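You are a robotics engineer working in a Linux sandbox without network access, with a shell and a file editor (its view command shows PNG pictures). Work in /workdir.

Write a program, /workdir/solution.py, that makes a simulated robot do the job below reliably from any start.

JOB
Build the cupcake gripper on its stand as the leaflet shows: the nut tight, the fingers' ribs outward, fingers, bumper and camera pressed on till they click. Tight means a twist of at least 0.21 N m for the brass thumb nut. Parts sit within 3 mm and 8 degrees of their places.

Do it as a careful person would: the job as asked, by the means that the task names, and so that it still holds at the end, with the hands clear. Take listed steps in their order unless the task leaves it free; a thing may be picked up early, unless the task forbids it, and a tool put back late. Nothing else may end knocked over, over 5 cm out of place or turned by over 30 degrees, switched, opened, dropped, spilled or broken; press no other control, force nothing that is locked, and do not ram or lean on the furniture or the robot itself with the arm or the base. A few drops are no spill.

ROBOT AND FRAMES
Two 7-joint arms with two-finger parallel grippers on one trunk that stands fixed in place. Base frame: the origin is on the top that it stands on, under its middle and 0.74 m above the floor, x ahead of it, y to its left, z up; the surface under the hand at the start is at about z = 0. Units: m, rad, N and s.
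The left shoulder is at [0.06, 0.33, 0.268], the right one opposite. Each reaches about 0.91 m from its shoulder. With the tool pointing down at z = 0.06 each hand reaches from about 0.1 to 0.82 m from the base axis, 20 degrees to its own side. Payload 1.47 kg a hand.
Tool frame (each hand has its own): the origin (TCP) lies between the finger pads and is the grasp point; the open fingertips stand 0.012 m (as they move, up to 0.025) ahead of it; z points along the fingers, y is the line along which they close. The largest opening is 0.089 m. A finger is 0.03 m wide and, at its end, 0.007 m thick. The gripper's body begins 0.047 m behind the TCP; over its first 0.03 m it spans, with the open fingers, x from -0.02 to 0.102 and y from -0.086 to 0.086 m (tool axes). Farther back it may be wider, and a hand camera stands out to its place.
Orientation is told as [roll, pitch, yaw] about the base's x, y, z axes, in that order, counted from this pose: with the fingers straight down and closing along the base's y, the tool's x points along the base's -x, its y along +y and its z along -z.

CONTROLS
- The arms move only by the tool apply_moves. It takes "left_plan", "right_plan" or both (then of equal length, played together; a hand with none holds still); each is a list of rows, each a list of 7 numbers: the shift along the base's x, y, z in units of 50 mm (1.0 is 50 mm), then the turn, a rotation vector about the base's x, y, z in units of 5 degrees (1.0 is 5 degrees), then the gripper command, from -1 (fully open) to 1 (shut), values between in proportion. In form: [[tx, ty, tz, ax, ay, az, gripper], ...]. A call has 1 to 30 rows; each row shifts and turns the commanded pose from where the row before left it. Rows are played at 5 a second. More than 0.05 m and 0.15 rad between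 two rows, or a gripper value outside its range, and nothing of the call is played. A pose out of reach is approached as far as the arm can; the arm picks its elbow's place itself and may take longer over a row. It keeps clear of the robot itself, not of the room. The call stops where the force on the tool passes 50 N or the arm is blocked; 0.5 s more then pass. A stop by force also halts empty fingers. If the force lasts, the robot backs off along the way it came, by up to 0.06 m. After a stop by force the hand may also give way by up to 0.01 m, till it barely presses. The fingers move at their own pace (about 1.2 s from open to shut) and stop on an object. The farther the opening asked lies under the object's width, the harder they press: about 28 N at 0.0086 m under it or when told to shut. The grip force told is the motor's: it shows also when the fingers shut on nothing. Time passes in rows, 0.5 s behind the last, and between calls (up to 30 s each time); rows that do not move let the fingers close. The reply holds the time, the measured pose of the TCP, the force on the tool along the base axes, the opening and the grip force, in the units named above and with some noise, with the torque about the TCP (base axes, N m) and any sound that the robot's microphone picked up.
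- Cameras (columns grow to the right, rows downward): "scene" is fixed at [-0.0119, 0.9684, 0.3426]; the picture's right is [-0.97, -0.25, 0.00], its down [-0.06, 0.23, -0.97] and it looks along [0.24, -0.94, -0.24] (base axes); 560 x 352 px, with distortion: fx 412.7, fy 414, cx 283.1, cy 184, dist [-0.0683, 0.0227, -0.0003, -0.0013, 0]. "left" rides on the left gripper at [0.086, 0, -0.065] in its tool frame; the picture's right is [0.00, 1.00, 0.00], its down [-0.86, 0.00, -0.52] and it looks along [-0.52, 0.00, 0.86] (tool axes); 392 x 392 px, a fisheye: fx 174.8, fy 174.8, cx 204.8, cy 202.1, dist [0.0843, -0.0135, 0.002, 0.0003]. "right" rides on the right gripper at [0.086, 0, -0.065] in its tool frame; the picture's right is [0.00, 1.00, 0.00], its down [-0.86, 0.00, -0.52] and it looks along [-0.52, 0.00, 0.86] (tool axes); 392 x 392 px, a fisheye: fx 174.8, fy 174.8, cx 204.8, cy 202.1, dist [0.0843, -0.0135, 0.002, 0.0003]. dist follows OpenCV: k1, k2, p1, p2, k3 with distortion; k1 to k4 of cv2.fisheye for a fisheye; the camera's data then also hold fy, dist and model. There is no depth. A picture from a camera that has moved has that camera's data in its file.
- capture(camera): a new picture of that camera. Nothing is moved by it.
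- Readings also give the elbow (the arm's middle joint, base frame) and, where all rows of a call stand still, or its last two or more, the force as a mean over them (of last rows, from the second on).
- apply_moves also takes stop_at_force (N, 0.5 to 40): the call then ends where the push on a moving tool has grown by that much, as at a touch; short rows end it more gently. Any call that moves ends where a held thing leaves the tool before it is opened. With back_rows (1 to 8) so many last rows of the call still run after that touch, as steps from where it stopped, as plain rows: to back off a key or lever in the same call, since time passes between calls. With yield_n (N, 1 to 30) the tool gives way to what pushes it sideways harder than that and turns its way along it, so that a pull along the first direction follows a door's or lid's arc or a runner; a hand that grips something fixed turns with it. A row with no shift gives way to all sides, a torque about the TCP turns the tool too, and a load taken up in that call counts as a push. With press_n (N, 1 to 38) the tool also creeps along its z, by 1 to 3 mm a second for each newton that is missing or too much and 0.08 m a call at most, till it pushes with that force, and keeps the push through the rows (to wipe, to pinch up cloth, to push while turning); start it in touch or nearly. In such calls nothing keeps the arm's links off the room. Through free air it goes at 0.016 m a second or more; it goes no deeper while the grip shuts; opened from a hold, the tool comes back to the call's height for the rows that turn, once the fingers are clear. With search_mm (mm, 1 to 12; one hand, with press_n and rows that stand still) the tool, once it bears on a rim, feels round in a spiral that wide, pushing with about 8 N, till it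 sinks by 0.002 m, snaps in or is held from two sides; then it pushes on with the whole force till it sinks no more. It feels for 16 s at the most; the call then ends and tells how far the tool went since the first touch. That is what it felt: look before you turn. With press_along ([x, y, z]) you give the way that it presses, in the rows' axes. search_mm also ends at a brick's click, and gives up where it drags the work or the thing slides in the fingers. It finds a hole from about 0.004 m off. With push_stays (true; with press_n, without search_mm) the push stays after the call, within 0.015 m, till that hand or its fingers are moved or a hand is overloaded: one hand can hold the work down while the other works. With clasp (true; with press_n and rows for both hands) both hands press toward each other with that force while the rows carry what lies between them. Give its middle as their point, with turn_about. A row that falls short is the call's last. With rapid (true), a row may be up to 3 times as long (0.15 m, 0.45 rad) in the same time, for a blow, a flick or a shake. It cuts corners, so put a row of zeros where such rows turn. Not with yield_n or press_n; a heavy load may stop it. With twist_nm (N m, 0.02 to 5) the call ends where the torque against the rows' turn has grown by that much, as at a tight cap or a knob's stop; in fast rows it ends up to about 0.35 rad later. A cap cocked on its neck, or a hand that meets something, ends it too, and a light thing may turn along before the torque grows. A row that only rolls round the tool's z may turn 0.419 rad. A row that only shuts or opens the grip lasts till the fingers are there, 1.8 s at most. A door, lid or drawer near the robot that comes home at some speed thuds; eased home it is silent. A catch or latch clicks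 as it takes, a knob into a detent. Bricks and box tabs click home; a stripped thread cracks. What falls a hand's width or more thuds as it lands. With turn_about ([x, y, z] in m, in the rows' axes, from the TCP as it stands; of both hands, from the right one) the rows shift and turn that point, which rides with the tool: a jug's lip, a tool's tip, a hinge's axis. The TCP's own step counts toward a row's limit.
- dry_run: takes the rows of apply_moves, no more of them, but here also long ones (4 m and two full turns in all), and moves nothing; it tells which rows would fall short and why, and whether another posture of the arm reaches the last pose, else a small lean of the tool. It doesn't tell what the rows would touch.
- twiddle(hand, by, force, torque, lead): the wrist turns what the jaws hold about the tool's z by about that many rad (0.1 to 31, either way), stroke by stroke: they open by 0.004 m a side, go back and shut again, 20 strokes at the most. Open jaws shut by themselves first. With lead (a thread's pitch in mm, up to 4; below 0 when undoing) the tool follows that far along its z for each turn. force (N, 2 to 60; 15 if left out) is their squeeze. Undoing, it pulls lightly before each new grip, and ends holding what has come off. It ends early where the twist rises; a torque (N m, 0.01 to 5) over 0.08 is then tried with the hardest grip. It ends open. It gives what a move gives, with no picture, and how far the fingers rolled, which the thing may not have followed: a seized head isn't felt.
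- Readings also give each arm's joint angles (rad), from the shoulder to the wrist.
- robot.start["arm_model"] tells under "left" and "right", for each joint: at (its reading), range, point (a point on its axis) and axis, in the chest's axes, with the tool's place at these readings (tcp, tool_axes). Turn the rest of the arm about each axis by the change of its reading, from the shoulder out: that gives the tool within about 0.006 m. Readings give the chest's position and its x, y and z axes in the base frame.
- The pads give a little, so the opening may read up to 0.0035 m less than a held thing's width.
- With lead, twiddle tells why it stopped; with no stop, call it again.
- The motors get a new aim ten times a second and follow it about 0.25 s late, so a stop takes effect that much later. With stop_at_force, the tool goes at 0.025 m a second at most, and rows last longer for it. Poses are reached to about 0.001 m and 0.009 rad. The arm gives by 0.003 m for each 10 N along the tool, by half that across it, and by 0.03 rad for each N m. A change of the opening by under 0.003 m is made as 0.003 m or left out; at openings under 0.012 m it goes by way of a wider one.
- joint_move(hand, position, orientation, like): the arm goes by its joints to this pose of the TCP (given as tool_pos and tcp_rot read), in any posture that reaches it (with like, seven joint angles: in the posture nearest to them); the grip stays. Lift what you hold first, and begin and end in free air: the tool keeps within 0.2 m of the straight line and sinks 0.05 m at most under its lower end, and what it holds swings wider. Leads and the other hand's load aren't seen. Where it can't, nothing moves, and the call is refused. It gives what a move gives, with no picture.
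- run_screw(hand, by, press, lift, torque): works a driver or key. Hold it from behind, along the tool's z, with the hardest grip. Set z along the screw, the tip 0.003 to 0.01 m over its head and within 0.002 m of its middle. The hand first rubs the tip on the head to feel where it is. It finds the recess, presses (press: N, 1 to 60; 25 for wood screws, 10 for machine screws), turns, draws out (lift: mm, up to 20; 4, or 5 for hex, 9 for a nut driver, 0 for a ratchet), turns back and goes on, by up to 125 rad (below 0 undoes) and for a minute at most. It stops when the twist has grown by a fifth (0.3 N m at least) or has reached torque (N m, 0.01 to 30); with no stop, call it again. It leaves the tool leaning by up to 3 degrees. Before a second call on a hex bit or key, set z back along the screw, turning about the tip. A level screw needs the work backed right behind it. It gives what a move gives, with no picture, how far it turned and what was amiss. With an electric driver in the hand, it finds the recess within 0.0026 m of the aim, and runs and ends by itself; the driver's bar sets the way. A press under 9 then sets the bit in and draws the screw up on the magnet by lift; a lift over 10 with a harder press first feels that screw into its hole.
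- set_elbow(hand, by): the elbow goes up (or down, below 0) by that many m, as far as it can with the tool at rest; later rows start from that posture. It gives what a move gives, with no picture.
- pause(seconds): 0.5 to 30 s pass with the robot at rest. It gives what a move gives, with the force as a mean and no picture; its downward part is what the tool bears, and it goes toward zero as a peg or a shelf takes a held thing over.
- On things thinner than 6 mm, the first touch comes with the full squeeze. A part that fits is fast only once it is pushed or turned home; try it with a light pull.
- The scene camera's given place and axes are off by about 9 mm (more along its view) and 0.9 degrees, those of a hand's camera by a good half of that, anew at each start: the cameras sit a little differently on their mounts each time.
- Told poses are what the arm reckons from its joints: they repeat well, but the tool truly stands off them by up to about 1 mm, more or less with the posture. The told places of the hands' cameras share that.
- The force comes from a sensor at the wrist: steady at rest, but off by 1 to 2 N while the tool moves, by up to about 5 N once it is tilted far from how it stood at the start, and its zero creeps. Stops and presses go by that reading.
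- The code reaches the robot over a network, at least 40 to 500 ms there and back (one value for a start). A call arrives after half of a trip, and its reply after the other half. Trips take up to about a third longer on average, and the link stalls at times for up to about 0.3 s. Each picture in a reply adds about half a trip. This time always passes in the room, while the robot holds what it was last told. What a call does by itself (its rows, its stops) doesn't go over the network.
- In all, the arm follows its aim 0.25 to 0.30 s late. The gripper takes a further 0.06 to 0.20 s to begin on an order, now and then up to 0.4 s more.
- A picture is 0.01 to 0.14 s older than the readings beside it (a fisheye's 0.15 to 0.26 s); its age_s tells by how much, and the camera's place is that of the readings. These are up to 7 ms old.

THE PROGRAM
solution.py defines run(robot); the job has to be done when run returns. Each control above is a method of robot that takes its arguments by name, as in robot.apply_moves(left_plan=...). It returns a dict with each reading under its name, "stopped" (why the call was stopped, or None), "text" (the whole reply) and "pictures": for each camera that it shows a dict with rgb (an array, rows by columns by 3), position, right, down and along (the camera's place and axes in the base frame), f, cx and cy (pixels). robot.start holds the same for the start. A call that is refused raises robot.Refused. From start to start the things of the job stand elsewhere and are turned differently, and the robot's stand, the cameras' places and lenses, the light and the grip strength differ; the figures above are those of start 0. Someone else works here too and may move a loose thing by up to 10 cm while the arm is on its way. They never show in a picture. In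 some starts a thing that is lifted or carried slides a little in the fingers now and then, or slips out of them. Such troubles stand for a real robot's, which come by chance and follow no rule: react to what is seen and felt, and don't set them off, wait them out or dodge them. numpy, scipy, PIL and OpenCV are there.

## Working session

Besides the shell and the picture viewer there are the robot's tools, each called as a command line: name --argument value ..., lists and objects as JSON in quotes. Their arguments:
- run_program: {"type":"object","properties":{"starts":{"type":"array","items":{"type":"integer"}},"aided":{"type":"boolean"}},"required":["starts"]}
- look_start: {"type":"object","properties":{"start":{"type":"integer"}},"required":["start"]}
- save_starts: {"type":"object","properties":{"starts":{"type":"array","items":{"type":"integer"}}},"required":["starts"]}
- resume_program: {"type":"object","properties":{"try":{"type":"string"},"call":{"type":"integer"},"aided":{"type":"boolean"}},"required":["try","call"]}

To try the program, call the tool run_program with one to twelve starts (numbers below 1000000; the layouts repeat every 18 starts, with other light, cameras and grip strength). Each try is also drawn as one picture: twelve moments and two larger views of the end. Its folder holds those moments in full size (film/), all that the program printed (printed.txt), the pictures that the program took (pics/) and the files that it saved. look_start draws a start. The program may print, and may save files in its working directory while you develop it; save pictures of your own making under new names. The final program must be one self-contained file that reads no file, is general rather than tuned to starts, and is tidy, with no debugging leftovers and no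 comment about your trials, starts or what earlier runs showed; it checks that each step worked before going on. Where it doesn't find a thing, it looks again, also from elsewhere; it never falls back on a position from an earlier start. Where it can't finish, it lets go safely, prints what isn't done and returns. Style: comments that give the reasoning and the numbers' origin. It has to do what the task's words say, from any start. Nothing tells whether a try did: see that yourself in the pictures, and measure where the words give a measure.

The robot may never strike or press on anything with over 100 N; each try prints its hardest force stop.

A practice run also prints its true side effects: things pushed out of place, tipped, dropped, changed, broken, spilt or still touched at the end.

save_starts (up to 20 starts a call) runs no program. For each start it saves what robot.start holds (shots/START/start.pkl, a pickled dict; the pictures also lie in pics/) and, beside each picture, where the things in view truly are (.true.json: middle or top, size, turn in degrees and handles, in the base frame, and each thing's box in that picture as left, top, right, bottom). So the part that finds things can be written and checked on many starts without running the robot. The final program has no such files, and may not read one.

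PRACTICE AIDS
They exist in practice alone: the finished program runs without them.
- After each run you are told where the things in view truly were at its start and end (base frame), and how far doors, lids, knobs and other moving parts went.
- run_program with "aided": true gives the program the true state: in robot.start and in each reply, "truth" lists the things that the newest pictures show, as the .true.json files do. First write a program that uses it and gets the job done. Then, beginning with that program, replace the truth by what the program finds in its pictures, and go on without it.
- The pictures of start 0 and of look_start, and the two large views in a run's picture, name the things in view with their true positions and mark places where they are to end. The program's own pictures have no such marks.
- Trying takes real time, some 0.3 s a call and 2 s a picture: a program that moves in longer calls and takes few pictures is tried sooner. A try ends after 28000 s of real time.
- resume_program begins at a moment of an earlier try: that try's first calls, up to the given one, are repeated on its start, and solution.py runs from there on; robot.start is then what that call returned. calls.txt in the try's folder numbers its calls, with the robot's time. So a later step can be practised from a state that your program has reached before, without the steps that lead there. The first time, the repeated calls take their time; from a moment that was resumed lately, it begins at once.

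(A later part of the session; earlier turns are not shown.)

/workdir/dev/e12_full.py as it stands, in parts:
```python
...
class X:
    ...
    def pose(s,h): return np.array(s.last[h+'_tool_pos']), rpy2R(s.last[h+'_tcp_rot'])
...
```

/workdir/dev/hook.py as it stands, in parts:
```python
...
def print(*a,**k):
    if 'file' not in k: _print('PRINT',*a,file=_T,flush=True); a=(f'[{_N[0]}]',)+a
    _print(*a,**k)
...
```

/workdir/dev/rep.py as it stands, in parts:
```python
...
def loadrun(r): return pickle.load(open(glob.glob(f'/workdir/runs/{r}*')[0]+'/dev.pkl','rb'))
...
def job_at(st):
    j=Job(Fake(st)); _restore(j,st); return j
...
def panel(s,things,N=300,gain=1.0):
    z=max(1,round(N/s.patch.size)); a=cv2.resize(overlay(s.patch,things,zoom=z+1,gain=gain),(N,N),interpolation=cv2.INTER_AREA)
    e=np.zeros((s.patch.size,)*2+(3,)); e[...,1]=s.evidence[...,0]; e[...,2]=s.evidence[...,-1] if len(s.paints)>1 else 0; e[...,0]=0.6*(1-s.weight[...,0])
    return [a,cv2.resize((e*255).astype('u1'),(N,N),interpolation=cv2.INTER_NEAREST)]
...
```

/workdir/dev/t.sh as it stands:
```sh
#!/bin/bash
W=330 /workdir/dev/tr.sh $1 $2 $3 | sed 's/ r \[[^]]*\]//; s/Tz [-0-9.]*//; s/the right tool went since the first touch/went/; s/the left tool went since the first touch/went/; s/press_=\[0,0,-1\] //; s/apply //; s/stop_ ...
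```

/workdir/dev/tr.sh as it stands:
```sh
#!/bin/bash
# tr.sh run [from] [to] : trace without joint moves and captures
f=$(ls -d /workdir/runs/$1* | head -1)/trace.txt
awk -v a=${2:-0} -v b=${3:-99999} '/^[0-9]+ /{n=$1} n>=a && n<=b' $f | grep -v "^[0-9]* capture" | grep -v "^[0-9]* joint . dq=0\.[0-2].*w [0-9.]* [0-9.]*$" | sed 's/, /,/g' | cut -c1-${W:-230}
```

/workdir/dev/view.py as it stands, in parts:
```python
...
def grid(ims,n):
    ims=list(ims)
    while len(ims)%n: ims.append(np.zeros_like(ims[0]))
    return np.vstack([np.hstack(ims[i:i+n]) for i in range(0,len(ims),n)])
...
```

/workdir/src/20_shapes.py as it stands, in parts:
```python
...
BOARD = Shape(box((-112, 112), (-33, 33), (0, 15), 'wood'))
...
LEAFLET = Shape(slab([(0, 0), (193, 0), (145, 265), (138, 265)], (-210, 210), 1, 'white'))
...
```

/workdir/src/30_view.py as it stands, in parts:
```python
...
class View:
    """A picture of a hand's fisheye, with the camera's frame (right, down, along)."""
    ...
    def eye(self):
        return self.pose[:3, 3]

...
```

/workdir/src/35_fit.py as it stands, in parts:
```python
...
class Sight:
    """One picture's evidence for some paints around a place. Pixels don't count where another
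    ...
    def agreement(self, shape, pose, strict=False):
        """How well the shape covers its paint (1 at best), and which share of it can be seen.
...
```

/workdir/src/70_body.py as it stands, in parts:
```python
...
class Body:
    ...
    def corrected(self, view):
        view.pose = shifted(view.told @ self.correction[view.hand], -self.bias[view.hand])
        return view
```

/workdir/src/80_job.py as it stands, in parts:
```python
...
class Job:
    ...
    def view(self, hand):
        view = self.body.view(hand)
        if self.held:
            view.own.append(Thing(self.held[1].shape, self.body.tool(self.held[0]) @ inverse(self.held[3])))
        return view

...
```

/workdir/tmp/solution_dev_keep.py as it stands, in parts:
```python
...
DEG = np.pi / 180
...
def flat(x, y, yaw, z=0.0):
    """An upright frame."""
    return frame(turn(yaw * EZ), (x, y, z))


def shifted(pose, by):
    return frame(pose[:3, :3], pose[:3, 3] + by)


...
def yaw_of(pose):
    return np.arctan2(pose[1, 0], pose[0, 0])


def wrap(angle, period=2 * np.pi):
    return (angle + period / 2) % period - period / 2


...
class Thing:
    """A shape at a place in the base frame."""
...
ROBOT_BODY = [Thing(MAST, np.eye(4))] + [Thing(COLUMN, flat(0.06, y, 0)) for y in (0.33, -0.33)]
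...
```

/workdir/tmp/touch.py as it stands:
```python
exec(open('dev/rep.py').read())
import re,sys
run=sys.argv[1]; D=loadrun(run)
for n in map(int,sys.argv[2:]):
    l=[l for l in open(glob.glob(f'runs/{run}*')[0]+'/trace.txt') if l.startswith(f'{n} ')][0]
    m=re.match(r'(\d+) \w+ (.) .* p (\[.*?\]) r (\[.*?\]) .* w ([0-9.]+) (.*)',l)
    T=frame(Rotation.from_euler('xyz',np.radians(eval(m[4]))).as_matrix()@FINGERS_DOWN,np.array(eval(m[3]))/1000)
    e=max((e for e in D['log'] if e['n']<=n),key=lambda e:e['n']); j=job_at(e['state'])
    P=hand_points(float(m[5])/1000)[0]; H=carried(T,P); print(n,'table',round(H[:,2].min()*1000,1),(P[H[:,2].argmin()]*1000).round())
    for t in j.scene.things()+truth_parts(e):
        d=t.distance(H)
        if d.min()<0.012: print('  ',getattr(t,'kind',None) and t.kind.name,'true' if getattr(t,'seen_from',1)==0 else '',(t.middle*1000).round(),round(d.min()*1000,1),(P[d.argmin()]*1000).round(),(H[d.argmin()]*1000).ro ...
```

run_program --starts '[61,73,74,75,76,77,78,79,80,81,82,83]' --aided true

```text
start 61: the program ran to its end; ended at 1191 s after 586 calls; force stops 0; side effects: none; picture: runs/033_start61/film.png
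truly, at the start (base frame, m): orange cross hub middle [0.731, -0.082, 0.008], turned 177.0 degrees; white finger mount middle [0.874, -0.057, 0.019], turned 133.0 degrees; white finger mount middle [0.664, 0.115, 0.019], turned -169.0 degrees; white finger mount middle [0.616, 0.053, 0.019], turned 16.0 degrees; white finger mount middle [0.588, 0.158, 0.019], turned -153.0 degrees; red clamp disc middle [0.419, 0.008, 0.005], turned 18.0 degrees; brass thumb nut middle [0.36, 0.133, 0.008], turned -32.0 degrees; green palm bumper middle [0.231, 0.116, 0.009], turned 93.0 degrees; black camera middle [0.54, 0.051, 0.012], turned -2.0 degrees; blue finger middle [0.569, -0.139, 0.011], turned -84.0 degrees; blue finger middle [0.493, 0.102, 0.011], turned -119.0 degrees; blue finger middle [0.271, -0.202, 0.011], turned 47.0 degrees; blue finger middle [0.469, -0.123, 0.011], turned -174.0 degrees; cupcake gripper leaflet middle [0.623, -0.301, 0.133], turned 180.0 degrees
truly, at the end (base frame, m): orange cross hub middle [0.57, -0.04, 0.074], turned -179.0 degrees; white finger mount middle [0.529, -0.041, 0.087], turned -178.0 degrees; white finger mount middle [0.611, -0.04, 0.087], turned 1.0 degrees; white finger mount middle [0.57, 0.001, 0.087], turned 91.0 degrees; red clamp disc middle [0.57, -0.04, 0.091], turned 3.0 degrees; brass thumb nut middle [0.57, -0.04, 0.104], turned -80.0 degrees; green palm bumper middle [0.57, -0.04, 0.123], turned 47.0 degrees; black camera middle [0.514, 0.016, 0.062], turned 95.0 degrees; blue finger middle [0.528, -0.041, 0.136], turned -180.0 degrees; blue finger middle [0.569, 0.002, 0.136], turned 91.0 degrees; blue finger middle [0.571, -0.082, 0.136], turned -89.0 degrees; blue finger middle [0.612, -0.04, 0.136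], turned 1.0 degrees
[505] Trying again: the hand touched something on its way in.
[578] The gripper is built.
[583] calls 583 pics 79 cpu 79

start 73: the program ran to its end; ended at 1180 s after 575 calls; force stops 0; side effects: none; picture: runs/033_start73/film.png
truly, at the start (base frame, m): orange cross hub middle [0.39, 0.084, 0.008], turned 6.0 degrees; white finger mount middle [0.297, 0.208, 0.02], turned 164.0 degrees; white finger mount middle [0.111, 0.196, 0.019], turned -23.0 degrees; white finger mount middle [0.138, 0.065, 0.019], turned -90.0 degrees; white finger mount middle [0.341, -0.189, 0.019], turned 126.0 degrees; red clamp disc middle [0.183, -0.14, 0.005], turned 10.0 degrees; brass thumb nut middle [0.278, -0.353, 0.008], turned -50.0 degrees; green palm bumper middle [0.363, -0.363, 0.009], turned 161.0 degrees; black camera middle [0.479, -0.053, 0.012], turned 155.0 degrees; blue finger middle [0.221, -0.002, 0.011], turned 57.0 degrees; blue finger middle [0.331, -0.255, 0.011], turned 74.0 degrees; blue finger middle [0.209, -0.489, 0.011], turned -79.0 degrees; blue finger middle [0.429, -0.388, 0.011], turned 157.0 degrees; cupcake gripper leaflet middle [0.603, -0.077, 0.133], turned -91.0 degrees; parts board middle [0.25, 0.155, 0.008], turned -90.0 degrees
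truly, at the end (base frame, m): orange cross hub middle [0.341, -0.08, 0.074], turned 0.0 degrees; white finger mount middle [0.382, -0.08, 0.087], turned 0.0 degrees; white finger mount middle [0.299, -0.08, 0.087], turned -180.0 degrees; white finger mount middle [0.341, -0.121, 0.087], turned -90.0 degrees; white finger mount middle [0.341, -0.038, 0.087], turned 90.0 degrees; red clamp disc middle [0.34, -0.08, 0.091], turned 21.0 degrees; brass thumb nut middle [0.34, -0.08, 0.104], turned -64.0 degrees; green palm bumper middle [0.34, -0.08, 0.123], turned -154.0 degrees; black camera middle [0.284, -0.136, 0.062], turned 58.0 degrees; blue finger middle [0.341, -0.122, 0.136], turned -90.0 degrees; blue finger middle [0.298, -0.08, 0.136], turned 180.0 degrees; blue finger middle [0.341, -0.037, 0.136], turned 91.0 degrees; blue finger middle [0.382, -0.08, 0.136], turned 0.0 degrees
[243] Trying again: the finger is not where it was.
[571] The gripper is built.
[575] calls 575 pics 84 cpu 70

start 74: the program ran to its end; ended at 1297 s after 615 calls; force stops 0; side effects: none; picture: runs/033_start74/film.png
truly, at the start (base frame, m): orange cross hub middle [0.431, 0.274, 0.008], turned 174.0 degrees; white finger mount middle [0.167, 0.207, 0.019], turned 114.0 degrees; white finger mount middle [0.143, 0.018, 0.019], turned 32.0 degrees; white finger mount middle [0.36, -0.123, 0.019], turned -173.0 degrees; white finger mount middle [0.396, 0.146, 0.019], turned 39.0 degrees; red clamp disc middle [0.273, -0.138, 0.005], turned 85.0 degrees; brass thumb nut middle [0.418, -0.353, 0.008], turned 144.0 degrees; green palm bumper middle [0.371, -0.175, 0.009], turned -104.0 degrees; black camera middle [0.396, -0.47, 0.012], turned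 -48.0 degrees; blue finger middle [0.186, -0.277, 0.011], turned 52.0 degrees; blue finger middle [0.365, -0.257, 0.011], turned -151.0 degrees; blue finger middle [0.458, -0.02, 0.011], turned -20.0 degrees; blue finger middle [0.125, -0.16, 0.011], turned 117.0 degrees; cupcake gripper leaflet middle [0.607, -0.035, 0.133], turned -91.0 degrees
truly, at the end (base frame, m): orange cross hub middle [0.34, -0.03, 0.074], turned 179.0 degrees; white finger mount middle [0.299, -0.029, 0.087], turned 180.0 degrees; white finger mount middle [0.341, 0.012, 0.087], turned 90.0 degrees; white finger mount middle [0.34, -0.071, 0.087], turned -90.0 degrees; white finger mount middle [0.382, -0.03, 0.087], turned -1.0 degrees; red clamp disc middle [0.34, -0.03, 0.091], turned 124.0 degrees; brass thumb nut middle [0.34, -0.03, 0.104], turned 154.0 degrees; green palm bumper middle [0.34, -0.03, 0.123], turned -89.0 degrees; black camera middle [0.284, -0.086, 0.062], turned 82.0 degrees; blue finger middle [0.341, 0.013, 0.136], turned 90.0 degrees; blue finger middle [0.298, -0.029, 0.136], turned 179.0 degrees; blue finger middle [0.34, -0.072, 0.136], turned -91.0 degrees; blue finger middle [0.383, -0.03, 0.136], turned -1.0 degrees
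[526] Trying again: the right arm stopped on its way: stopped (right hand): the held thing left the tool; the commanded pose is now the measured one.
[611] The gripper is built.
[615] calls 615 pics 85 cpu 69

start 75: the program ran to its end; ended at 1168 s after 533 calls; force stops 0; side effects: none; picture: runs/033_start75/film.png
truly, at the start (base frame, m): orange cross hub middle [0.407, 0.241, 0.008], turned 105.0 degrees; white finger mount middle [0.266, 0.167, 0.019], turned 22.0 degrees; white finger mount middle [0.41, 0.389, 0.019], turned -117.0 degrees; white finger mount middle [0.104, 0.133, 0.019], turned -178.0 degrees; white finger mount middle [0.18, 0.076, 0.019], turned -159.0 degrees; red clamp disc middle [0.248, -0.075, 0.005], turned 20.0 degrees; brass thumb nut middle [0.424, -0.03, 0.008], turned 177.0 degrees; green palm bumper middle [0.123, -0.016, 0.009], turned 80.0 degrees; black camera middle [0.224, 0.014, 0.012], turned -171.0 degrees; blue finger middle [0.212, -0.158, 0.011], turned 64.0 degrees; blue finger middle [0.436, -0.142, 0.011], turned -111.0 degrees; blue finger middle [0.458, 0.069, 0.011], turned -42.0 degrees; blue finger middle [0.34, -0.078, 0.011], turned -179.0 degrees; cupcake gripper leaflet middle [0.609, 0.07, 0.133], turned -90.0 degrees; parts board middle [0.25, 0.305, 0.008], turned -90.0 degrees
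truly, at the end (base frame, m): orange cross hub middle [0.34, 0.07, 0.073], turned 90.0 degrees; white finger mount middle [0.382, 0.07, 0.087], turned 0.0 degrees; white finger mount middle [0.34, 0.029, 0.087], turned -90.0 degrees; white finger mount middle [0.341, 0.112, 0.087], turned 90.0 degrees; white finger mount middle [0.299, 0.07, 0.087], turned 179.0 degrees; red clamp disc middle [0.34, 0.07, 0.091], turned 31.0 degrees; brass thumb nut middle [0.34, 0.07, 0.104], turned 131.0 degrees; green palm bumper middle [0.34, 0.07, 0.123], turned 97.0 degrees; black camera middle [0.284, 0.014, 0.062], turned 136.0 degrees; blue finger middle [0.341, 0.113, 0.136], turned 90.0 degrees; blue finger middle [0.383, 0.07, 0.136], turned -1.0 degrees; blue finger middle [0.34, 0.028, 0.136], turned -91.0 degrees; blue finger middle [0.298, 0.07, 0.136], turned 179.0 degrees
[528] The gripper is built.
[532] calls 532 pics 79 cpu 65

start 76: the program ran to its end; ended at 1155 s after 560 calls; force stops 0; side effects: none; picture: runs/033_start76/film.png
truly, at the start (base frame, m): orange cross hub middle [0.401, 0.194, 0.008], turned -44.0 degrees; white finger mount middle [0.172, 0.146, 0.019], turned -104.0 degrees; white finger mount middle [0.125, -0.099, 0.019], turned -177.0 degrees; white finger mount middle [0.25, -0.139, 0.019], turned 116.0 degrees; white finger mount middle [0.439, -0.052, 0.019], turned 137.0 degrees; red clamp disc middle [0.23, -0.235, 0.005], turned 85.0 degrees; brass thumb nut middle [0.299, -0.232, 0.008], turned 50.0 degrees; green palm bumper middle [0.513, -0.437, 0.009], turned -125.0 degrees; black camera middle [0.377, -0.362, 0.012], turned 138.0 degrees; blue finger middle [0.21, -0.379, 0.011], turned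 107.0 degrees; blue finger middle [0.474, -0.326, 0.011], turned 35.0 degrees; blue finger middle [0.212, -0.475, 0.011], turned -153.0 degrees; blue finger middle [0.416, -0.474, 0.011], turned -86.0 degrees; cupcake gripper leaflet middle [0.609, -0.05, 0.133], turned -92.0 degrees; parts board middle [0.25, 0.155, 0.008], turned -90.0 degrees
truly, at the end (base frame, m): orange cross hub middle [0.34, -0.08, 0.074], turned -89.0 degrees; white finger mount middle [0.382, -0.078, 0.087], turned 0.0 degrees; white finger mount middle [0.341, -0.121, 0.087], turned -89.0 degrees; white finger mount middle [0.299, -0.08, 0.087], turned -179.0 degrees; white finger mount middle [0.339, -0.038, 0.087], turned 91.0 degrees; red clamp disc middle [0.34, -0.08, 0.091], turned 103.0 degrees; green palm bumper middle [0.34, -0.08, 0.123], turned -77.0 degrees; black camera middle [0.284, -0.136, 0.062], turned 71.0 degrees; blue finger middle [0.382, -0.078, 0.136], turned 1.0 degrees; blue finger middle [0.341, -0.122, 0.136], turned -88.0 degrees; blue finger middle [0.339, -0.037, 0.136], turned 92.0 degrees; blue finger middle [0.298, -0.08, 0.136], turned -178.0 degrees
[430] Trying again: the finger is not where it was.
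[555] The gripper is built.
[559] calls 559 pics 83 cpu 67

start 77: the program ran to its end; ended at 1234 s after 556 calls; force stops 0; side effects: none; picture: runs/033_start77/film.png
truly, at the start (base frame, m): orange cross hub middle [0.391, 0.173, 0.008], turned -110.0 degrees; white finger mount middle [0.195, 0.255, 0.019], turned 90.0 degrees; white finger mount middle [0.379, 0.344, 0.019], turned -176.0 degrees; white finger mount middle [0.279, 0.402, 0.019], turned 118.0 degrees; white finger mount middle [0.432, -0.152, 0.019], turned -23.0 degrees; red clamp disc middle [0.292, -0.162, 0.005], turned -158.0 degrees; brass thumb nut middle [0.174, -0.251, 0.008], turned -18.0 degrees; green palm bumper middle [0.267, -0.293, 0.009], turned -175.0 degrees; black camera middle [0.256, -0.386, 0.012], turned -140.0 degrees; blue finger middle [0.089, -0.14, 0.011], turned 44.0 degrees; blue finger middle [0.4, -0.34, 0.011], turned -90.0 degrees; blue finger middle [0.177, -0.05, 0.011], turned -43.0 degrees; blue finger middle [0.412, -0.443, 0.011], turned -103.0 degrees; cupcake gripper leaflet middle [0.599, -0.034, 0.133], turned -89.0 degrees; parts board middle [0.25, 0.205, 0.008], turned -90.0 degrees
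truly, at the end (base frame, m): orange cross hub middle [0.34, -0.029, 0.074], turned -90.0 degrees; white finger mount middle [0.34, 0.011, 0.087], turned 91.0 degrees; white finger mount middle [0.299, -0.03, 0.087], turned -180.0 degrees; white finger mount middle [0.341, -0.071, 0.087], turned -92.0 degrees; white finger mount middle [0.382, -0.029, 0.087], turned 1.0 degrees; red clamp disc middle [0.34, -0.03, 0.091], turned -145.0 degrees; green palm bumper middle [0.34, -0.03, 0.123], turned -162.0 degrees; black camera middle [0.284, -0.086, 0.062], turned 84.0 degrees; blue finger middle [0.341, -0.072, 0.136], turned -89.0 degrees; blue finger middle [0.34, 0.012, 0.136], turned 90.0 degrees; blue finger middle [0.383, -0.029, 0.136], turned 1.0 degrees; blue finger middle [0.298, -0.03, 0.136], turned -180.0 degrees
[206] Trying again: the arm fell short.
[368] Trying again: the jaws shut to 0.0 mm on the finger.
[507] Trying again: the right arm stopped on its way: stopped (right hand): the held thing left the tool; the commanded pose is now the measured one.
[549] The gripper is built.
[553] calls 553 pics 81 cpu 63

start 78: the program ran to its end; ended at 1373 s after 631 calls; force stops 0; side effects: none; picture: runs/033_start78/film.png
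truly, at the start (base frame, m): orange cross hub middle [0.317, 0.178, 0.008], turned 91.0 degrees; white finger mount middle [0.382, 0.295, 0.019], turned -121.0 degrees; white finger mount middle [0.201, -0.044, 0.019], turned -112.0 degrees; white finger mount middle [0.191, -0.276, 0.019], turned -40.0 degrees; white finger mount middle [0.089, 0.055, 0.019], turned 19.0 degrees; red clamp disc middle [0.292, -0.295, 0.005], turned 0.0 degrees; brass thumb nut middle [0.27, -0.194, 0.008], turned -84.0 degrees; green palm bumper middle [0.396, 0.011, 0.009], turned 50.0 degrees; black camera middle [0.163, -0.334, 0.012], turned -5.0 degrees; blue finger middle [0.294, 0.01, 0.011], turned 92.0 degrees; blue finger middle [0.084, -0.079, 0.011], turned 140.0 degrees; blue finger middle [0.396, -0.286, 0.011], turned -67.0 degrees; blue finger middle [0.386, -0.398, 0.011], turned -134.0 degrees; cupcake gripper leaflet middle [0.559, -0.08, 0.133], turned -90.0 degrees; parts board middle [0.2, 0.155, 0.008], turned -90.0 degrees
truly, at the end (base frame, m): orange cross hub middle [0.29, -0.08, 0.073], turned 90.0 degrees; white finger mount middle [0.248, -0.081, 0.087], turned 180.0 degrees; white finger mount middle [0.331, -0.081, 0.087], turned 1.0 degrees; white finger mount middle [0.289, -0.039, 0.087], turned 90.0 degrees; white finger mount middle [0.289, -0.122, 0.087], turned -90.0 degrees; red clamp disc middle [0.29, -0.08, 0.091], turned 25.0 degrees; green palm bumper middle [0.29, -0.08, 0.123], turned 5.0 degrees; black camera middle [0.234, -0.136, 0.062], turned 14.0 degrees; blue finger middle [0.332, -0.081, 0.136], turned -1.0 degrees; blue finger middle [0.247, -0.081, 0.136], turned 179.0 degrees; blue finger middle [0.289, -0.123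, 0.136], turned -90.0 degrees; blue finger middle [0.289, -0.038, 0.136], turned 89.0 degrees
[136] Trying again: the arm fell short.
[147] Trying again: the arm fell short.
[460] Trying again: the finger is not where it was.
[626] The gripper is built.
[630] calls 630 pics 89 cpu 86

start 79: the program ran to its end; ended at 884 s after 513 calls; force stops 0; side effects: none; picture: runs/033_start79/film.png
truly, at the start (base frame, m): orange cross hub middle [0.731, -0.082, 0.008], turned 177.0 degrees; white finger mount middle [0.874, -0.057, 0.019], turned 133.0 degrees; white finger mount middle [0.664, 0.115, 0.019], turned -169.0 degrees; white finger mount middle [0.616, 0.053, 0.019], turned 16.0 degrees; white finger mount middle [0.588, 0.158, 0.019], turned -153.0 degrees; red clamp disc middle [0.419, 0.008, 0.005], turned 18.0 degrees; brass thumb nut middle [0.36, 0.133, 0.008], turned -32.0 degrees; green palm bumper middle [0.231, 0.116, 0.009], turned 93.0 degrees; black camera middle [0.54, 0.051, 0.012], turned -2.0 degrees; blue finger middle [0.569, -0.139, 0.011], turned -84.0 degrees; blue finger middle [0.493, 0.102, 0.011], turned -119.0 degrees; blue finger middle [0.271, -0.202, 0.011], turned 47.0 degrees; blue finger middle [0.469, -0.123, 0.011], turned -174.0 degrees; cupcake gripper leaflet middle [0.623, -0.301, 0.133], turned 180.0 degrees
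truly, at the end (base frame, m): orange cross hub middle [0.57, -0.04, 0.074], turned -180.0 degrees; white finger mount middle [0.874, -0.057, 0.019], turned 133.0 degrees; white finger mount middle [0.664, 0.115, 0.019], turned -169.0 degrees; white finger mount middle [0.616, 0.053, 0.019], turned 16.0 degrees; white finger mount middle [0.588, 0.158, 0.019], turned -153.0 degrees; red clamp disc middle [0.419, 0.008, 0.005], turned 18.0 degrees; brass thumb nut middle [0.36, 0.133, 0.008], turned -32.0 degrees; green palm bumper middle [0.231, 0.116, 0.009], turned 93.0 degrees; black camera middle [0.54, 0.051, 0.012], turned -2.0 degrees; blue finger middle [0.569, -0.139, 0.011], turned -84.0 degrees; blue finger middle [0.493, 0.102, 0.011], turned -119.0 degrees; blue finger middle [0.271, -0.202, 0.011], turned 47.0 degrees; blue finger middle [0.469, -0.123, 0.011], turned -174.0 degrees
[81] Trying again: the hub did not go home.
[509] Not finished, since no hub was found. Left to do: fit 1 x hub, fit 4 x mount, fit 1 x disc, fit 1 x nut, fit 1 x bumper, fit 4 x finger, fit 1 x camera, tighten the nut.
[513] calls 513 pics 96 cpu 95

start 80: the program ran to its end; ended at 1700 s after 740 calls; force stops 0; side effects: none; picture: runs/033_start80/film.png
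truly, at the start (base frame, m): orange cross hub middle [0.366, 0.316, 0.008], turned 178.0 degrees; white finger mount middle [0.073, 0.132, 0.019], turned -53.0 degrees; white finger mount middle [0.15, 0.468, 0.019], turned 101.0 degrees; white finger mount middle [0.222, -0.015, 0.019], turned -172.0 degrees; white finger mount middle [0.243, 0.09, 0.019], turned 20.0 degrees; red clamp disc middle [0.178, -0.134, 0.005], turned -101.0 degrees; brass thumb nut middle [0.407, -0.382, 0.008], turned 25.0 degrees; green palm bumper middle [0.248, -0.308, 0.009], turned -167.0 degrees; black camera middle [0.088, -0.117, 0.012], turned -69.0 degrees; blue finger middle [0.302, -0.187, 0.011], turned 121.0 degrees; blue finger middle [0.38, -0.277, 0.011], turned -26.0 degrees; blue finger middle [0.339, -0.069, 0.011], turned -70.0 degrees; blue finger middle [0.467, -0.189, 0.011], turned 23.0 degrees; cupcake gripper leaflet middle [0.609, 0.07, 0.133], turned -90.0 degrees
truly, at the end (base frame, m): orange cross hub middle [0.34, 0.07, 0.074], turned -180.0 degrees; white finger mount middle [0.341, 0.028, 0.087], turned -90.0 degrees; white finger mount middle [0.382, 0.07, 0.087], turned 0.0 degrees; white finger mount middle [0.299, 0.069, 0.087], turned -180.0 degrees; white finger mount middle [0.341, 0.111, 0.087], turned 90.0 degrees; red clamp disc middle [0.34, 0.07, 0.091], turned -58.0 degrees; green palm bumper middle [0.34, 0.07, 0.123], turned -152.0 degrees; black camera middle [0.284, 0.014, 0.062], turned -14.0 degrees; blue finger middle [0.383, 0.07, 0.136], turned 0.0 degrees; blue finger middle [0.341, 0.112, 0.136], turned 90.0 degrees; blue finger middle [0.341, 0.027, 0.136], turned -90.0 degrees; blue finger middle [0.298, 0.069,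 0.136], turned -180.0 degrees
[217] Trying again: the mount is not where it was.
[326] Trying again: the mount is not where it was.
[331] Trying again: the mount is not where it was.
[344] Trying again: the mount is not where it was.
[575] Trying again: the finger is not where it was.
[680] Trying again: the camera is not where it was.
[690] Trying again: the camera is not where it was.
[734] The gripper is built.
[739] calls 739 pics 119 cpu 116

start 81: the program ran to its end; ended at 1231 s after 573 calls; force stops 0; side effects: none; picture: runs/033_start81/film.png
truly, at the start (base frame, m): orange cross hub middle [0.199, 0.186, 0.008], turned -43.0 degrees; white finger mount middle [0.128, -0.112, 0.019], turned 130.0 degrees; white finger mount middle [0.091, 0.15, 0.019], turned 161.0 degrees; white finger mount middle [0.039, -0.151, 0.019], turned 113.0 degrees; white finger mount middle [0.26, 0.079, 0.019], turned 101.0 degrees; red clamp disc middle [0.266, -0.226, 0.005], turned -180.0 degrees; brass thumb nut middle [0.398, 0.035, 0.008], turned 6.0 degrees; green palm bumper middle [0.443, -0.355, 0.009], turned 12.0 degrees; black camera middle [0.383, -0.289, 0.012], turned 21.0 degrees; blue finger middle [0.212, -0.122, 0.011], turned -146.0 degrees; blue finger middle [0.36, -0.155, 0.011], turned 124.0 degrees; blue finger middle [0.426, -0.08, 0.011], turned 129.0 degrees; blue finger middle [0.527, -0.206, 0.011], turned 116.0 degrees; cupcake gripper leaflet middle [0.487, 0.162, 0.133], turned -45.0 degrees
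truly, at the end (base frame, m): orange cross hub middle [0.297, -0.028, 0.074], turned -45.0 degrees; white finger mount middle [0.269, 0.001, 0.087], turned 135.0 degrees; white finger mount middle [0.268, -0.057, 0.087], turned -134.0 degrees; white finger mount middle [0.326, -0.058, 0.087], turned -45.0 degrees; white finger mount middle [0.327, 0.001, 0.087], turned 45.0 degrees; red clamp disc middle [0.296, -0.028, 0.091], turned 40.0 degrees; brass thumb nut middle [0.297, -0.028, 0.104], turned -17.0 degrees; green palm bumper middle [0.297, -0.028, 0.123], turned 72.0 degrees; black camera middle [0.297, -0.107, 0.062], turned -139.0 degrees; blue finger middle [0.327, -0.059, 0.136], turned -46.0 degrees; blue finger middle [0.328, 0.001, 0.136], turned 45.0 degrees; blue finger middle [0.268, 0.002, 0.136], turned 134.0 degrees; blue finger middle [0.267, -0.058, 0.136], turned -136.0 degrees
[268] Trying again: the finger is not where it was.
[500] Trying again: the camera is no longer held as it was.
[542] Trying again: the camera is not where it was.
[567] The gripper is built.
[572] calls 572 pics 80 cpu 70

start 82: the program ran to its end; ended at 1558 s after 669 calls; force stops 0; side effects: none; picture: runs/033_start82/film.png
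truly, at the start (base frame, m): orange cross hub middle [0.73, -0.107, 0.008], turned 162.0 degrees; white finger mount middle [0.675, 0.125, 0.019], turned 172.0 degrees; white finger mount middle [0.9, -0.154, 0.019], turned 87.0 degrees; white finger mount middle [0.46, -0.061, 0.019], turned 77.0 degrees; white finger mount middle [0.818, 0.188, 0.019], turned -7.0 degrees; red clamp disc middle [0.19, -0.291, 0.005], turned 53.0 degrees; brass thumb nut middle [0.382, 0.079, 0.008], turned 57.0 degrees; green palm bumper middle [0.334, -0.143, 0.009], turned 175.0 degrees; black camera middle [0.341, -0.059, 0.012], turned -174.0 degrees; blue finger middle [0.502, 0.236, 0.011], turned -59.0 degrees; blue finger middle [0.143, -0.07, 0.011], turned 17.0 degrees; blue finger middle [0.233, -0.017, 0.011], turned 35.0 degrees; blue finger middle [0.396, -0.036, 0.011], turned -177.0 degrees; cupcake gripper leaflet middle [0.572, -0.312, 0.133], turned -180.0 degrees
truly, at the end (base frame, m): orange cross hub middle [0.57, -0.04, 0.074], turned -180.0 degrees; white finger mount middle [0.57, 0.001, 0.087], turned 90.0 degrees; white finger mount middle [0.612, -0.041, 0.087], turned 0.0 degrees; white finger mount middle [0.571, -0.082, 0.087], turned -90.0 degrees; red clamp disc middle [0.57, -0.039, 0.091], turned 103.0 degrees; brass thumb nut middle [0.57, -0.04, 0.104], turned 1.0 degrees; green palm bumper middle [0.57, -0.04, 0.123], turned -168.0 degrees; black camera middle [0.514, 0.016, 0.062], turned 25.0 degrees; blue finger middle [0.529, -0.041, 0.136], turned 180.0 degrees; blue finger middle [0.571, -0.083, 0.136], turned -90.0 degrees; blue finger middle [0.613, -0.04, 0.136], turned 0.0 degrees; blue finger middle [0.57, 0.002, 0.136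], turned 90.0 degrees
[142] Trying again: the mount is not where it was.
[146] Trying again: the mount is not where it was.
[663] The gripper is built.
[669] calls 669 pics 90 cpu 90

start 83: the program ran to its end; ended at 1686 s after 689 calls; force stops 0; side effects: none; picture: runs/033_start83/film.png
truly, at the start (base frame, m): orange cross hub middle [0.161, 0.173, 0.008], turned 51.0 degrees; white finger mount middle [0.13, -0.069, 0.019], turned -108.0 degrees; white finger mount middle [0.129, -0.162, 0.019], turned -62.0 degrees; white finger mount middle [0.184, -0.035, 0.019], turned -53.0 degrees; red clamp disc middle [0.337, -0.066, 0.005], turned 100.0 degrees; brass thumb nut middle [0.66, -0.021, 0.008], turned 98.0 degrees; green palm bumper middle [0.338, -0.223, 0.009], turned 27.0 degrees; black camera middle [0.443, -0.193, 0.012], turned 23.0 degrees; blue finger middle [0.221, -0.121, 0.011], turned 169.0 degrees; blue finger middle [0.561, -0.159, 0.011], turned -48.0 degrees; blue finger middle [0.454, -0.364, 0.011], turned -27.0 degrees; blue finger middle [0.414, -0.008, 0.011], turned -49.0 degrees; cupcake gripper leaflet middle [0.452, 0.197, 0.133], turned -45.0 degrees
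truly, at the end (base frame, m): orange cross hub middle [0.262, 0.008, 0.074], turned 45.0 degrees; white finger mount middle [0.232, 0.038, 0.087], turned 135.0 degrees; white finger mount middle [0.232, -0.022, 0.087], turned -135.0 degrees; white finger mount middle [0.291, 0.037, 0.087], turned 45.0 degrees; white finger mount middle [0.291, -0.022, 0.087], turned -46.0 degrees; red clamp disc middle [0.262, 0.007, 0.091], turned 81.0 degrees; brass thumb nut middle [0.262, 0.007, 0.104], turned 93.0 degrees; green palm bumper middle [0.262, 0.007, 0.123], turned 22.0 degrees; black camera middle [0.262, -0.072, 0.062], turned 23.0 degrees; blue finger middle [0.292, -0.023, 0.136], turned -45.0 degrees; blue finger middle [0.292, 0.038, 0.136], turned 45.0 degrees; blue finger middle [0.232, 0.038, 0.136], turned 135.0 degrees; blue finger middle [0.232, -0.023, 0.136], turned -135.0 degrees
[241] Trying again: the disc did not go home.
[469] Trying again: the left arm stopped on its way: stopped (left hand): the held thing left the tool; the commanded pose is now the measured one.
[478] Trying again: the finger is not where it was.
[567] Trying again: the right arm stopped on its way: stopped (right hand): the held thing left the tool; the commanded pose is now the measured one.
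[683] The gripper is built.
[689] calls 689 pics 96 cpu 165
```

```bash
cd /workdir && dev/t.sh 033_start79 60 110 | head -60; echo ======; dev/t.sh 033_start83 225 245 | head -30
```

```text
    ~ hub@[731.5,-84.6,7.5] y-3 r0 d0.16 by 2.0  truth[-0.5,2.6,0.5] yaw177.0 tilt0
    ~ mount@[872.7,-58.5,19.0] y134 r0 d0.15 by 3.3  truth[1.3,1.5,-0.0] yaw133.0 tilt0
67 r s5 n=5 d=[1.5,0.4,-47.5] p [730.5,-84.2,33.1] F [0.2,-0.6,0.2]  w 88.8 0.1
68 r s5 n=2 d=[0.3,-0.6,-1.1] p [730.8,-85.2,31.5] F [-0.1,-0.6,0.2]  w 88.8 0.0
69 r s5 n=2 d=[-0.0,0.4,0.5] p [730.8,-85.2,31.6] F [0.0,-0.6,0.1]  w 88.8 0.0
70 r s5 n=5 d=[-0.0,0.4,-11.6] p [731.0,-84.5,20.5] F [0.1,-0.5,0.4]  w 88.8 0.1
71 r n=3 p [731.1,-84.5,20.8] F [-0.1,-0.7,0.1]  w 77.6 26.5
72 r n=5 d=[-0.3,-0.3,59.2] p [730.6,-85.2,79.5] F [0.2,-0.6,-0.8]  w 77.6 26.4
75 r s5 n=4 d=[-0.6,-0.1,-31.3] p [569.7,-41.6,150.3] F [0.1,-0.6,-0.8]  w 77.6 26.3
    HELD hub@[570.2,-41.7,137.3] y-0 r0 d0.00 tilt0  truth[-1.2,0.7,-5.3] yaw180.0 tilt0
77 r s4 n=27 d=[0.0,0.4,-64.8] p [569.7,-41.5,91.8] F [0.0,-0.6,0.8]  w 77.6 26.1 stopped in row 26: FORCE
78 r press_=8 n=6 p [570.2,-41.2,91.8] F [-1.9,-1.5,8.1]  w 77.6 26.2
79 r press_=8 search=3 n=6 p [569.6,-41.6,92.3] F [2.4,0.7,5.5]  w 77.6 26.1 went: [-0.0008,-0.0005,0.0006]
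80 r press_=8 search=5 n=6 p [569.6,-40.7,92.0] F [-1.5,-1.5,8.9]  w 77.6 26.0 went: [0.0002,0.0008,-0.0003]
81 r n=8 d=[0.0,0.0,90.0] p [568.3,-41.2,150.3] F [-0.1,-0.8,-0.1]  w 56.0 1.7 stopped in row 6: the held thing left the tool
PRINT Trying again: the hub did not go home.
82 r s5 n=5 d=[0.0,0.0,60.0] p [568.0,-41.3,210.8] F [0.0,-0.5,0.3]  w 0.0 21.6
83 r n=3 p [568.1,-41.3,210.7] F [0.0,-0.5,0.3]  w 60.3 0.1
    - lost mount@[755.5,468.5,19.0] y3 r0 d0.38
    - lost nut@[786.6,481.6,8.0] y0 r0 d0.39
    - lost nut@[731.6,471.4,8.0] y0 r0 d0.38
    - lost disc@[418.8,6.3,4.5] y0 r0 d0.34
    + new camera@[906.3,-439.5,12.0] y-3 r1 d0.42  truth[-366.3,490.5,-0.0] yaw-2.0 tilt90
======
    ~ disc@[336.9,-66.1,4.5] y0 r0 d0.17 by 0.5  truth[0.1,0.1,0.5] yaw100.0 tilt0
    ~ finger@[413.2,-8.1,11.2] y-49 r2 d0.18 by 1.9  truth[0.8,0.1,-0.2] yaw-49.0 tilt92
    ~ bumper@[338.4,-221.9,8.5] y0 r0 d0.18 by 3.5  truth[-0.4,-1.1,0.5] yaw27.0 tilt0
226 l s5 n=5 d=[-1.0,-0.2,-48.4] p [336.8,-66.1,36.4] F [0.4,-0.5,0.3]  w 75.9 0.0
227 l s5 n=2 d=[-0.1,-0.6,0.2] p [337.3,-67.2,36.6] F [0.4,-0.5,0.1]  w 75.9 0.1
228 l s5 n=2 d=[-0.6,0.5,-0.0] p [335.7,-66.5,36.4] F [0.5,-0.5,0.0]  w 75.9 0.0
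229 l s5 n=5 d=[1.0,-0.2,-11.8] p [337.1,-66.8,24.8] F [0.4,-0.4,0.1]  w 75.9 0.1
230 l n=3 p [337.1,-66.8,24.8] F [0.5,-0.4,0.5]  w 55.1 27.2
231 l n=5 d=[-0.4,0.1,59.8] p [336.7,-66.4,83.9] F [0.4,-0.6,-0.6]  w 55.1 27.4
235 l s5 n=4 d=[-0.5,-0.6,-31.6] p [261.6,6.7,155.1] F [0.8,-0.5,-0.5]  w 52.1 27.9
    HELD disc@[261.6,7.5,134.8] y0 r0 d0.00 tilt0  truth[3.4,-3.5,-0.8] yaw113.0 tilt1
237 l s4 n=15 d=[0.3,-0.2,-34.8] p [262.0,6.0,149.6] F [0.2,-0.2,0.8]  w 52.1 27.3 stopped in row 5: FORCE
238 l press_=8 n=6 p [262.5,5.4,149.3] F [-0.8,1.3,8.0]  w 52.1 27.3
239 l press_=8 search=3 n=6 p [264.9,3.3,149.3] F [1.6,1.3,6.8]  w 52.1 27.6 went: [0.0025,-0.0021,-0.0001]
240 l press_=8 search=5 n=6 p [264.3,8.8,149.2] F [-1.6,-1.5,8.0]  w 51.5 27.4 went: [-0.0005,0.0057,0.0001]
241 l n=4 d=[0.0,0.0,37.4] p [263.4,11.8,181.9] F [0.3,-0.2,-0.7]  w 51.5 27.8
PRINT Trying again: the disc did not go home.
    HELD disc@[260.9,-339.8,79.1] y-30 r0 d0.00 tilt0  truth[1.1,-5.2,-2.1] yaw83.0 tilt3
```

```bash
cd /workdir && ev(){ awk -v a=$2 -v b=$3 '/^[0-9]+ /{n=$1} n>=a&&n<=b' runs/$1/trace.txt | grep -v "^[0-9]* [jac]" | grep "CHOSE\|PRINT\|HELD\|$4" | cut -c1-150; echo ---; }; ev 033_start61 492 512 camera; python3 tmp/touch.py 033_start61 503; ev 033_start77 352 375 "xxx"; grep -A1 "^36[0-9] capture" runs/033_start77/trace.txt | cut -c1-150; ev 033_start80 205 220 "~ mount";  ev 033_start80 315 350 "~ mount"; ev 033_start80 668 695 "camera"
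```

```text
STATE 494 camera
CHOSE camera@[539.5, 49.4, 12.0] y-4 r1 d0.16 left pinch11 lean15 open31 cost0.7/0.3 final=False goal[349.2, -21.4, 12.0] cpu67
    ~ camera@[539.2, 48.7, 12.0] y-4 r1 d0.16 by 1.8  truth[0.8, 2.3, -0.0] yaw-2.0 tilt90
    ~ camera@[539.2, 48.3, 12.0] y-4 r1 d0.16 by 1.7  truth[0.8, 2.7, -0.0] yaw-2.0 tilt90
PRINT Trying again: the hand touched something on its way in.
STATE 505 camera
CHOSE camera@[539.2, 48.3, 12.0] y-4 r1 d0.16 left pinch12 lean10 open63 cost0.8/0.7 final=False goal[349.2, -21.4, 12.0] cpu71
---
503 table 15.2 [-15. -22.  25.]
   None  [570. -40.  61.] 3.2 [-15.  21.  16.] [512.  37.  34.]
   camera  [540.  49.  12.] 5.2 [15. 15. 25.] [542.  38.  25.]
   hub  [570. -40.  74.] 10.0 [ 15.  37. -25.] [541.  30.  79.]
   mount  [569.   2.  87.] 7.9 [ 24.  49. -49.] [550.  24. 105.]
   finger  [569.   2. 136.] 7.4 [ 24.  49. -49.] [550.  24. 105.]
   hub true [570. -40.  74.] 10.3 [ 15.  35. -26.] [542.  32.  79.]
   mount true [570.   1.  87.] 8.0 [ 24.  49. -49.] [550.  24. 105.]
   camera true [540.  51.  12.] 5.7 [ 15. -15.  25.] [544.  68.  17.]
   finger true [569.   2. 136.] 7.7 [ 24.  49. -49.] [550.  24. 105.]
CHOSE finger@[400.3, -339.8, 11.2] y-90 r2 d0.18 left pinch1 lean26 open44 cost1.2/2.0 final=False goal[382.3, 138.7, 0.0] cpu43
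PRINT Trying again: the jaws shut to 0.0 mm on the finger.
CHOSE finger@[333.9, -351.9, 11.2] y-90 r2 d0.20 right pinch1 lean0 open44 cost1.3/1.5 final=False goal[374.7, -223.1, 12.3] cpu46
---
360 capture left
    ~ finger@[399.8, -339.7, 11.2] y-90 r2 d0.16 by 0.6  truth[0.2, -0.3, -0.2] yaw-90.0 tilt92
--
368 capture left
    ~ finger@[412.8, -443.8, 11.2] y-103 r2 d0.20 by 0.2  truth[-0.8, 0.8, -0.2] yaw-103.0 tilt92
    ~ mount@[521.2, 160.4, 19.0] y88 r0 d0.23 by 64.8  truth[-139.2, -89.4, 68.0] yaw0.0 tilt0
CHOSE mount@[518.4, 110.3, 19.0] y78 r0 d0.22 right pinch1 lean0 open32 cost0.2/1.6 final=False goal[400.0, 297.3, 0.0] cpu37
PRINT Trying again: the mount is not where it was.
---
    ~ mount@[534.9, 244.0, 19.0] y86 r0 d0.20 by 56.2  truth[-152.9, -173.0, 68.0] yaw0.0 tilt0
CHOSE mount@[534.9, 244.0, 19.0] y86 r0 d0.20 left pinch1 lean0 open32 cost2.2/0.9 final=False goal[417.6, 321.4, 0.0] cpu56
    ~ mount@[529.8, 259.8, 19.0] y77 r0 d0.18 by 19.2  truth[-147.8, -188.8, 68.0] yaw0.0 tilt0
    ~ mount@[520.8, 215.6, 19.0] y83 r0 d0.20 by 66.7  truth[-138.8, -144.6, 68.0] yaw0.0 tilt0
PRINT Trying again: the mount is not where it was.
CHOSE mount@[518.5, 172.1, 19.0] y85 r0 d0.21 left pinch0 lean0 open30 cost0.2/0.5 final=True goal[340.8, 25.2, 68.0] cpu59
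    ~ mount@[538.5, 263.7, 19.0] y77 r0 d0.15 by 9.6  truth[-156.5, -192.7, 68.0] yaw0.0 tilt0
    ~ mount@[526.3, 219.2, 19.0] y-66 r0 d0.15 by 54.4  truth[-144.3, -148.2, 68.0] yaw0.0 tilt0
    ~ mount@[524.9, 176.5, 19.0] y78 r0 d0.17 by 10.3  truth[-142.9, -105.5, 68.0] yaw0.0 tilt0
PRINT Trying again: the mount is not where it was.
    ~ mount@[526.5, 137.8, 19.0] y79 r0 d0.20 by 29.2  truth[-144.5, -66.8, 68.0] yaw0.0 tilt0
CHOSE mount@[526.5, 137.8, 19.0] y79 r0 d0.20 right pinch2 lean0 open70 cost0.7/0.3 final=False goal[401.4, 262.4, 0.0] cpu67
PRINT Trying again: the mount is not where it was.
---
STATE 669 camera
CHOSE camera@[533.5, 270.6, 12.0] y176 r1 d0.20 right pinch0 lean45 open44 cost0.7/0.3 final=False goal[340.0, -140.0, 0.0] cpu105
    ~ camera@[500.0, 268.3, 12.0] y140 r1 d0.18 by 69.9  truth[-412.0, -385.3, -0.0] yaw-69.0 tilt90
PRINT Trying again: the camera is not where it was.
STATE 680 camera
CHOSE camera@[500.0, 268.3, 12.0] y140 r1 d0.18 left pinch0 lean45 open44 cost0.8/0.7 final=False goal[340.0, -140.0, 0.0] cpu107
    - lost camera@[500.0, 268.3, 12.0] y140 r1 d0.27
PRINT Trying again: the camera is not where it was.
STATE 690 camera
CHOSE camera@[88.5, -116.7, 12.0] y-64 r1 d0.19 left pinch11 lean29 open44 cost0.2/1.3 final=False goal[420.0, 280.0, 0.0] cpu109
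    ~ camera@[88.6, -116.4, 12.0] y-64 r1 d0.17 by 0.5  truth[-0.6, -0.6, -0.0] yaw-69.0 tilt90
---
```

```bash
cd /workdir && export OMP_NUM_THREADS=1; cat > tmp/lf.py <<'E'
exec(open('dev/rep.py').read())
import os
for d in sorted(glob.glob('runs/02[346]_*')+glob.glob('runs/03[2-9]_*')+glob.glob('runs/0[4-9]*_*')):
    if not os.path.exists(d+'/dev.pkl'): continue
    D=pickle.load(open(d+'/dev.pkl','rb')); st=D['end']; out=[]
    for key,name,S in (('leaflet','leaflet',LEAFLET),('board','parts board',BOARD)):
        T=[t for e in D['log'] for t in e['truth'] or [] if name in t['name']]
        if st[key] is None: out.append(key+' NONE'+(' (exists)' if T else '')); continue
        if not T: out.append(key+' no truth'); continue
        m=Thing(S,st[key]).middle; err=(np.array(T[0]['centre'])-m)[:2]@st[key][:2,:2]*1000
        dy=wrap(yaw_of(st[key])-T[0]['yaw']*DEG,90*DEG)/DEG
        if abs(err).max()>7 or abs(dy)>3: out.append(f'{key} {err.round()} {dy:.0f}')
    if out: print(d[5:],out)
E
python3 tmp/lf.py; grep STAND runs/033_start80/trace.txt
```

```text
032_start71 ['board [-231.  919.] 0']
033_start79 ['board [51. -1.] 0']
033_start80 ['leaflet [-11. -36.] -13']
STAND [340.4  70.2] -135.1 bias [-0.4  0.4  0. ] corr [[0.4, 0.4, 0.2], [-1.2, -0.6, -4.9]] leaflet [0.534 0.124] board [0.249 0.302]
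```

```bash
cd /workdir && export OMP_NUM_THREADS=1; cat > tmp/lf2.py <<'E'
exec(open('dev/rep.py').read())
def cal_views(run):
    D=loadrun(run); st=D['states'][min(D['states'])]; j=job_at(st); V=[]
    for e in D['log']:
        if not np.allclose(e['state']['body']['correction']['left'],np.eye(4)): break
        v=View(e['pic']); v.hand=e['hand']
        jj=job_at(e['state']); v=jj.body.view(e['hand'],e['pic']); V.append(j.body.corrected(v))
    return D,j,V
def true_leaflet(D):
    t=[t for e in D['log'] for t in e['truth'] or [] if 'leaflet' in t['name']][0]
    P=flat(0,0,(t['yaw']+90)*DEG); return shifted(P,(np.array(t['centre'])-Thing(LEAFLET,P).middle)*(1,1,0))
if __name__=='__main__' and len(sys.argv)>1:
    D,j,V=cal_views(sys.argv[1]); TP=true_leaflet(D); pose=j.scene.leaflet.pose; known=ROBOT_BODY+[j.scene.stand]
    S=[Sight(v,pose[:3,3],0.4,['white'],known,size=128) for v in V]
    for s in S: print(np.round(s.agreement(LEAFLET,pose),2),np.round(s.agreement(LEAFLET,TP),2))
    S=sorted(S,key=lambda s:-s.agreement(LEAFLET,pose)[1])[:6]
    wr('tmp/a.png',grid([x for s in S for x in panel(s,[Thing(LEAFLET,pose)],N=250)],6))
E
python3 tmp/lf2.py 033_start80
```

```text
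[0.94 0.85] [0.96 0.87]
[0.   0.69] [0.   0.71]
[0.94 0.31] [0.96 0.34]
[0.96 0.42] [0.98 0.43]
[0.88 0.04] [0.94 0.06]
[0. 0.] [0. 0.]
[0.91 0.17] [0.96 0.18]
[0.94 0.24] [0.96 0.26]
[0.  0.3] [0.   0.33]
[0.02 0.26] [0.02 0.28]
[0.   0.18] [0.   0.19]
[0. 0.] [0.65 0.  ]
[0.02 0.05] [0.01 0.06]
[0.   0.43] [0.   0.44]
```

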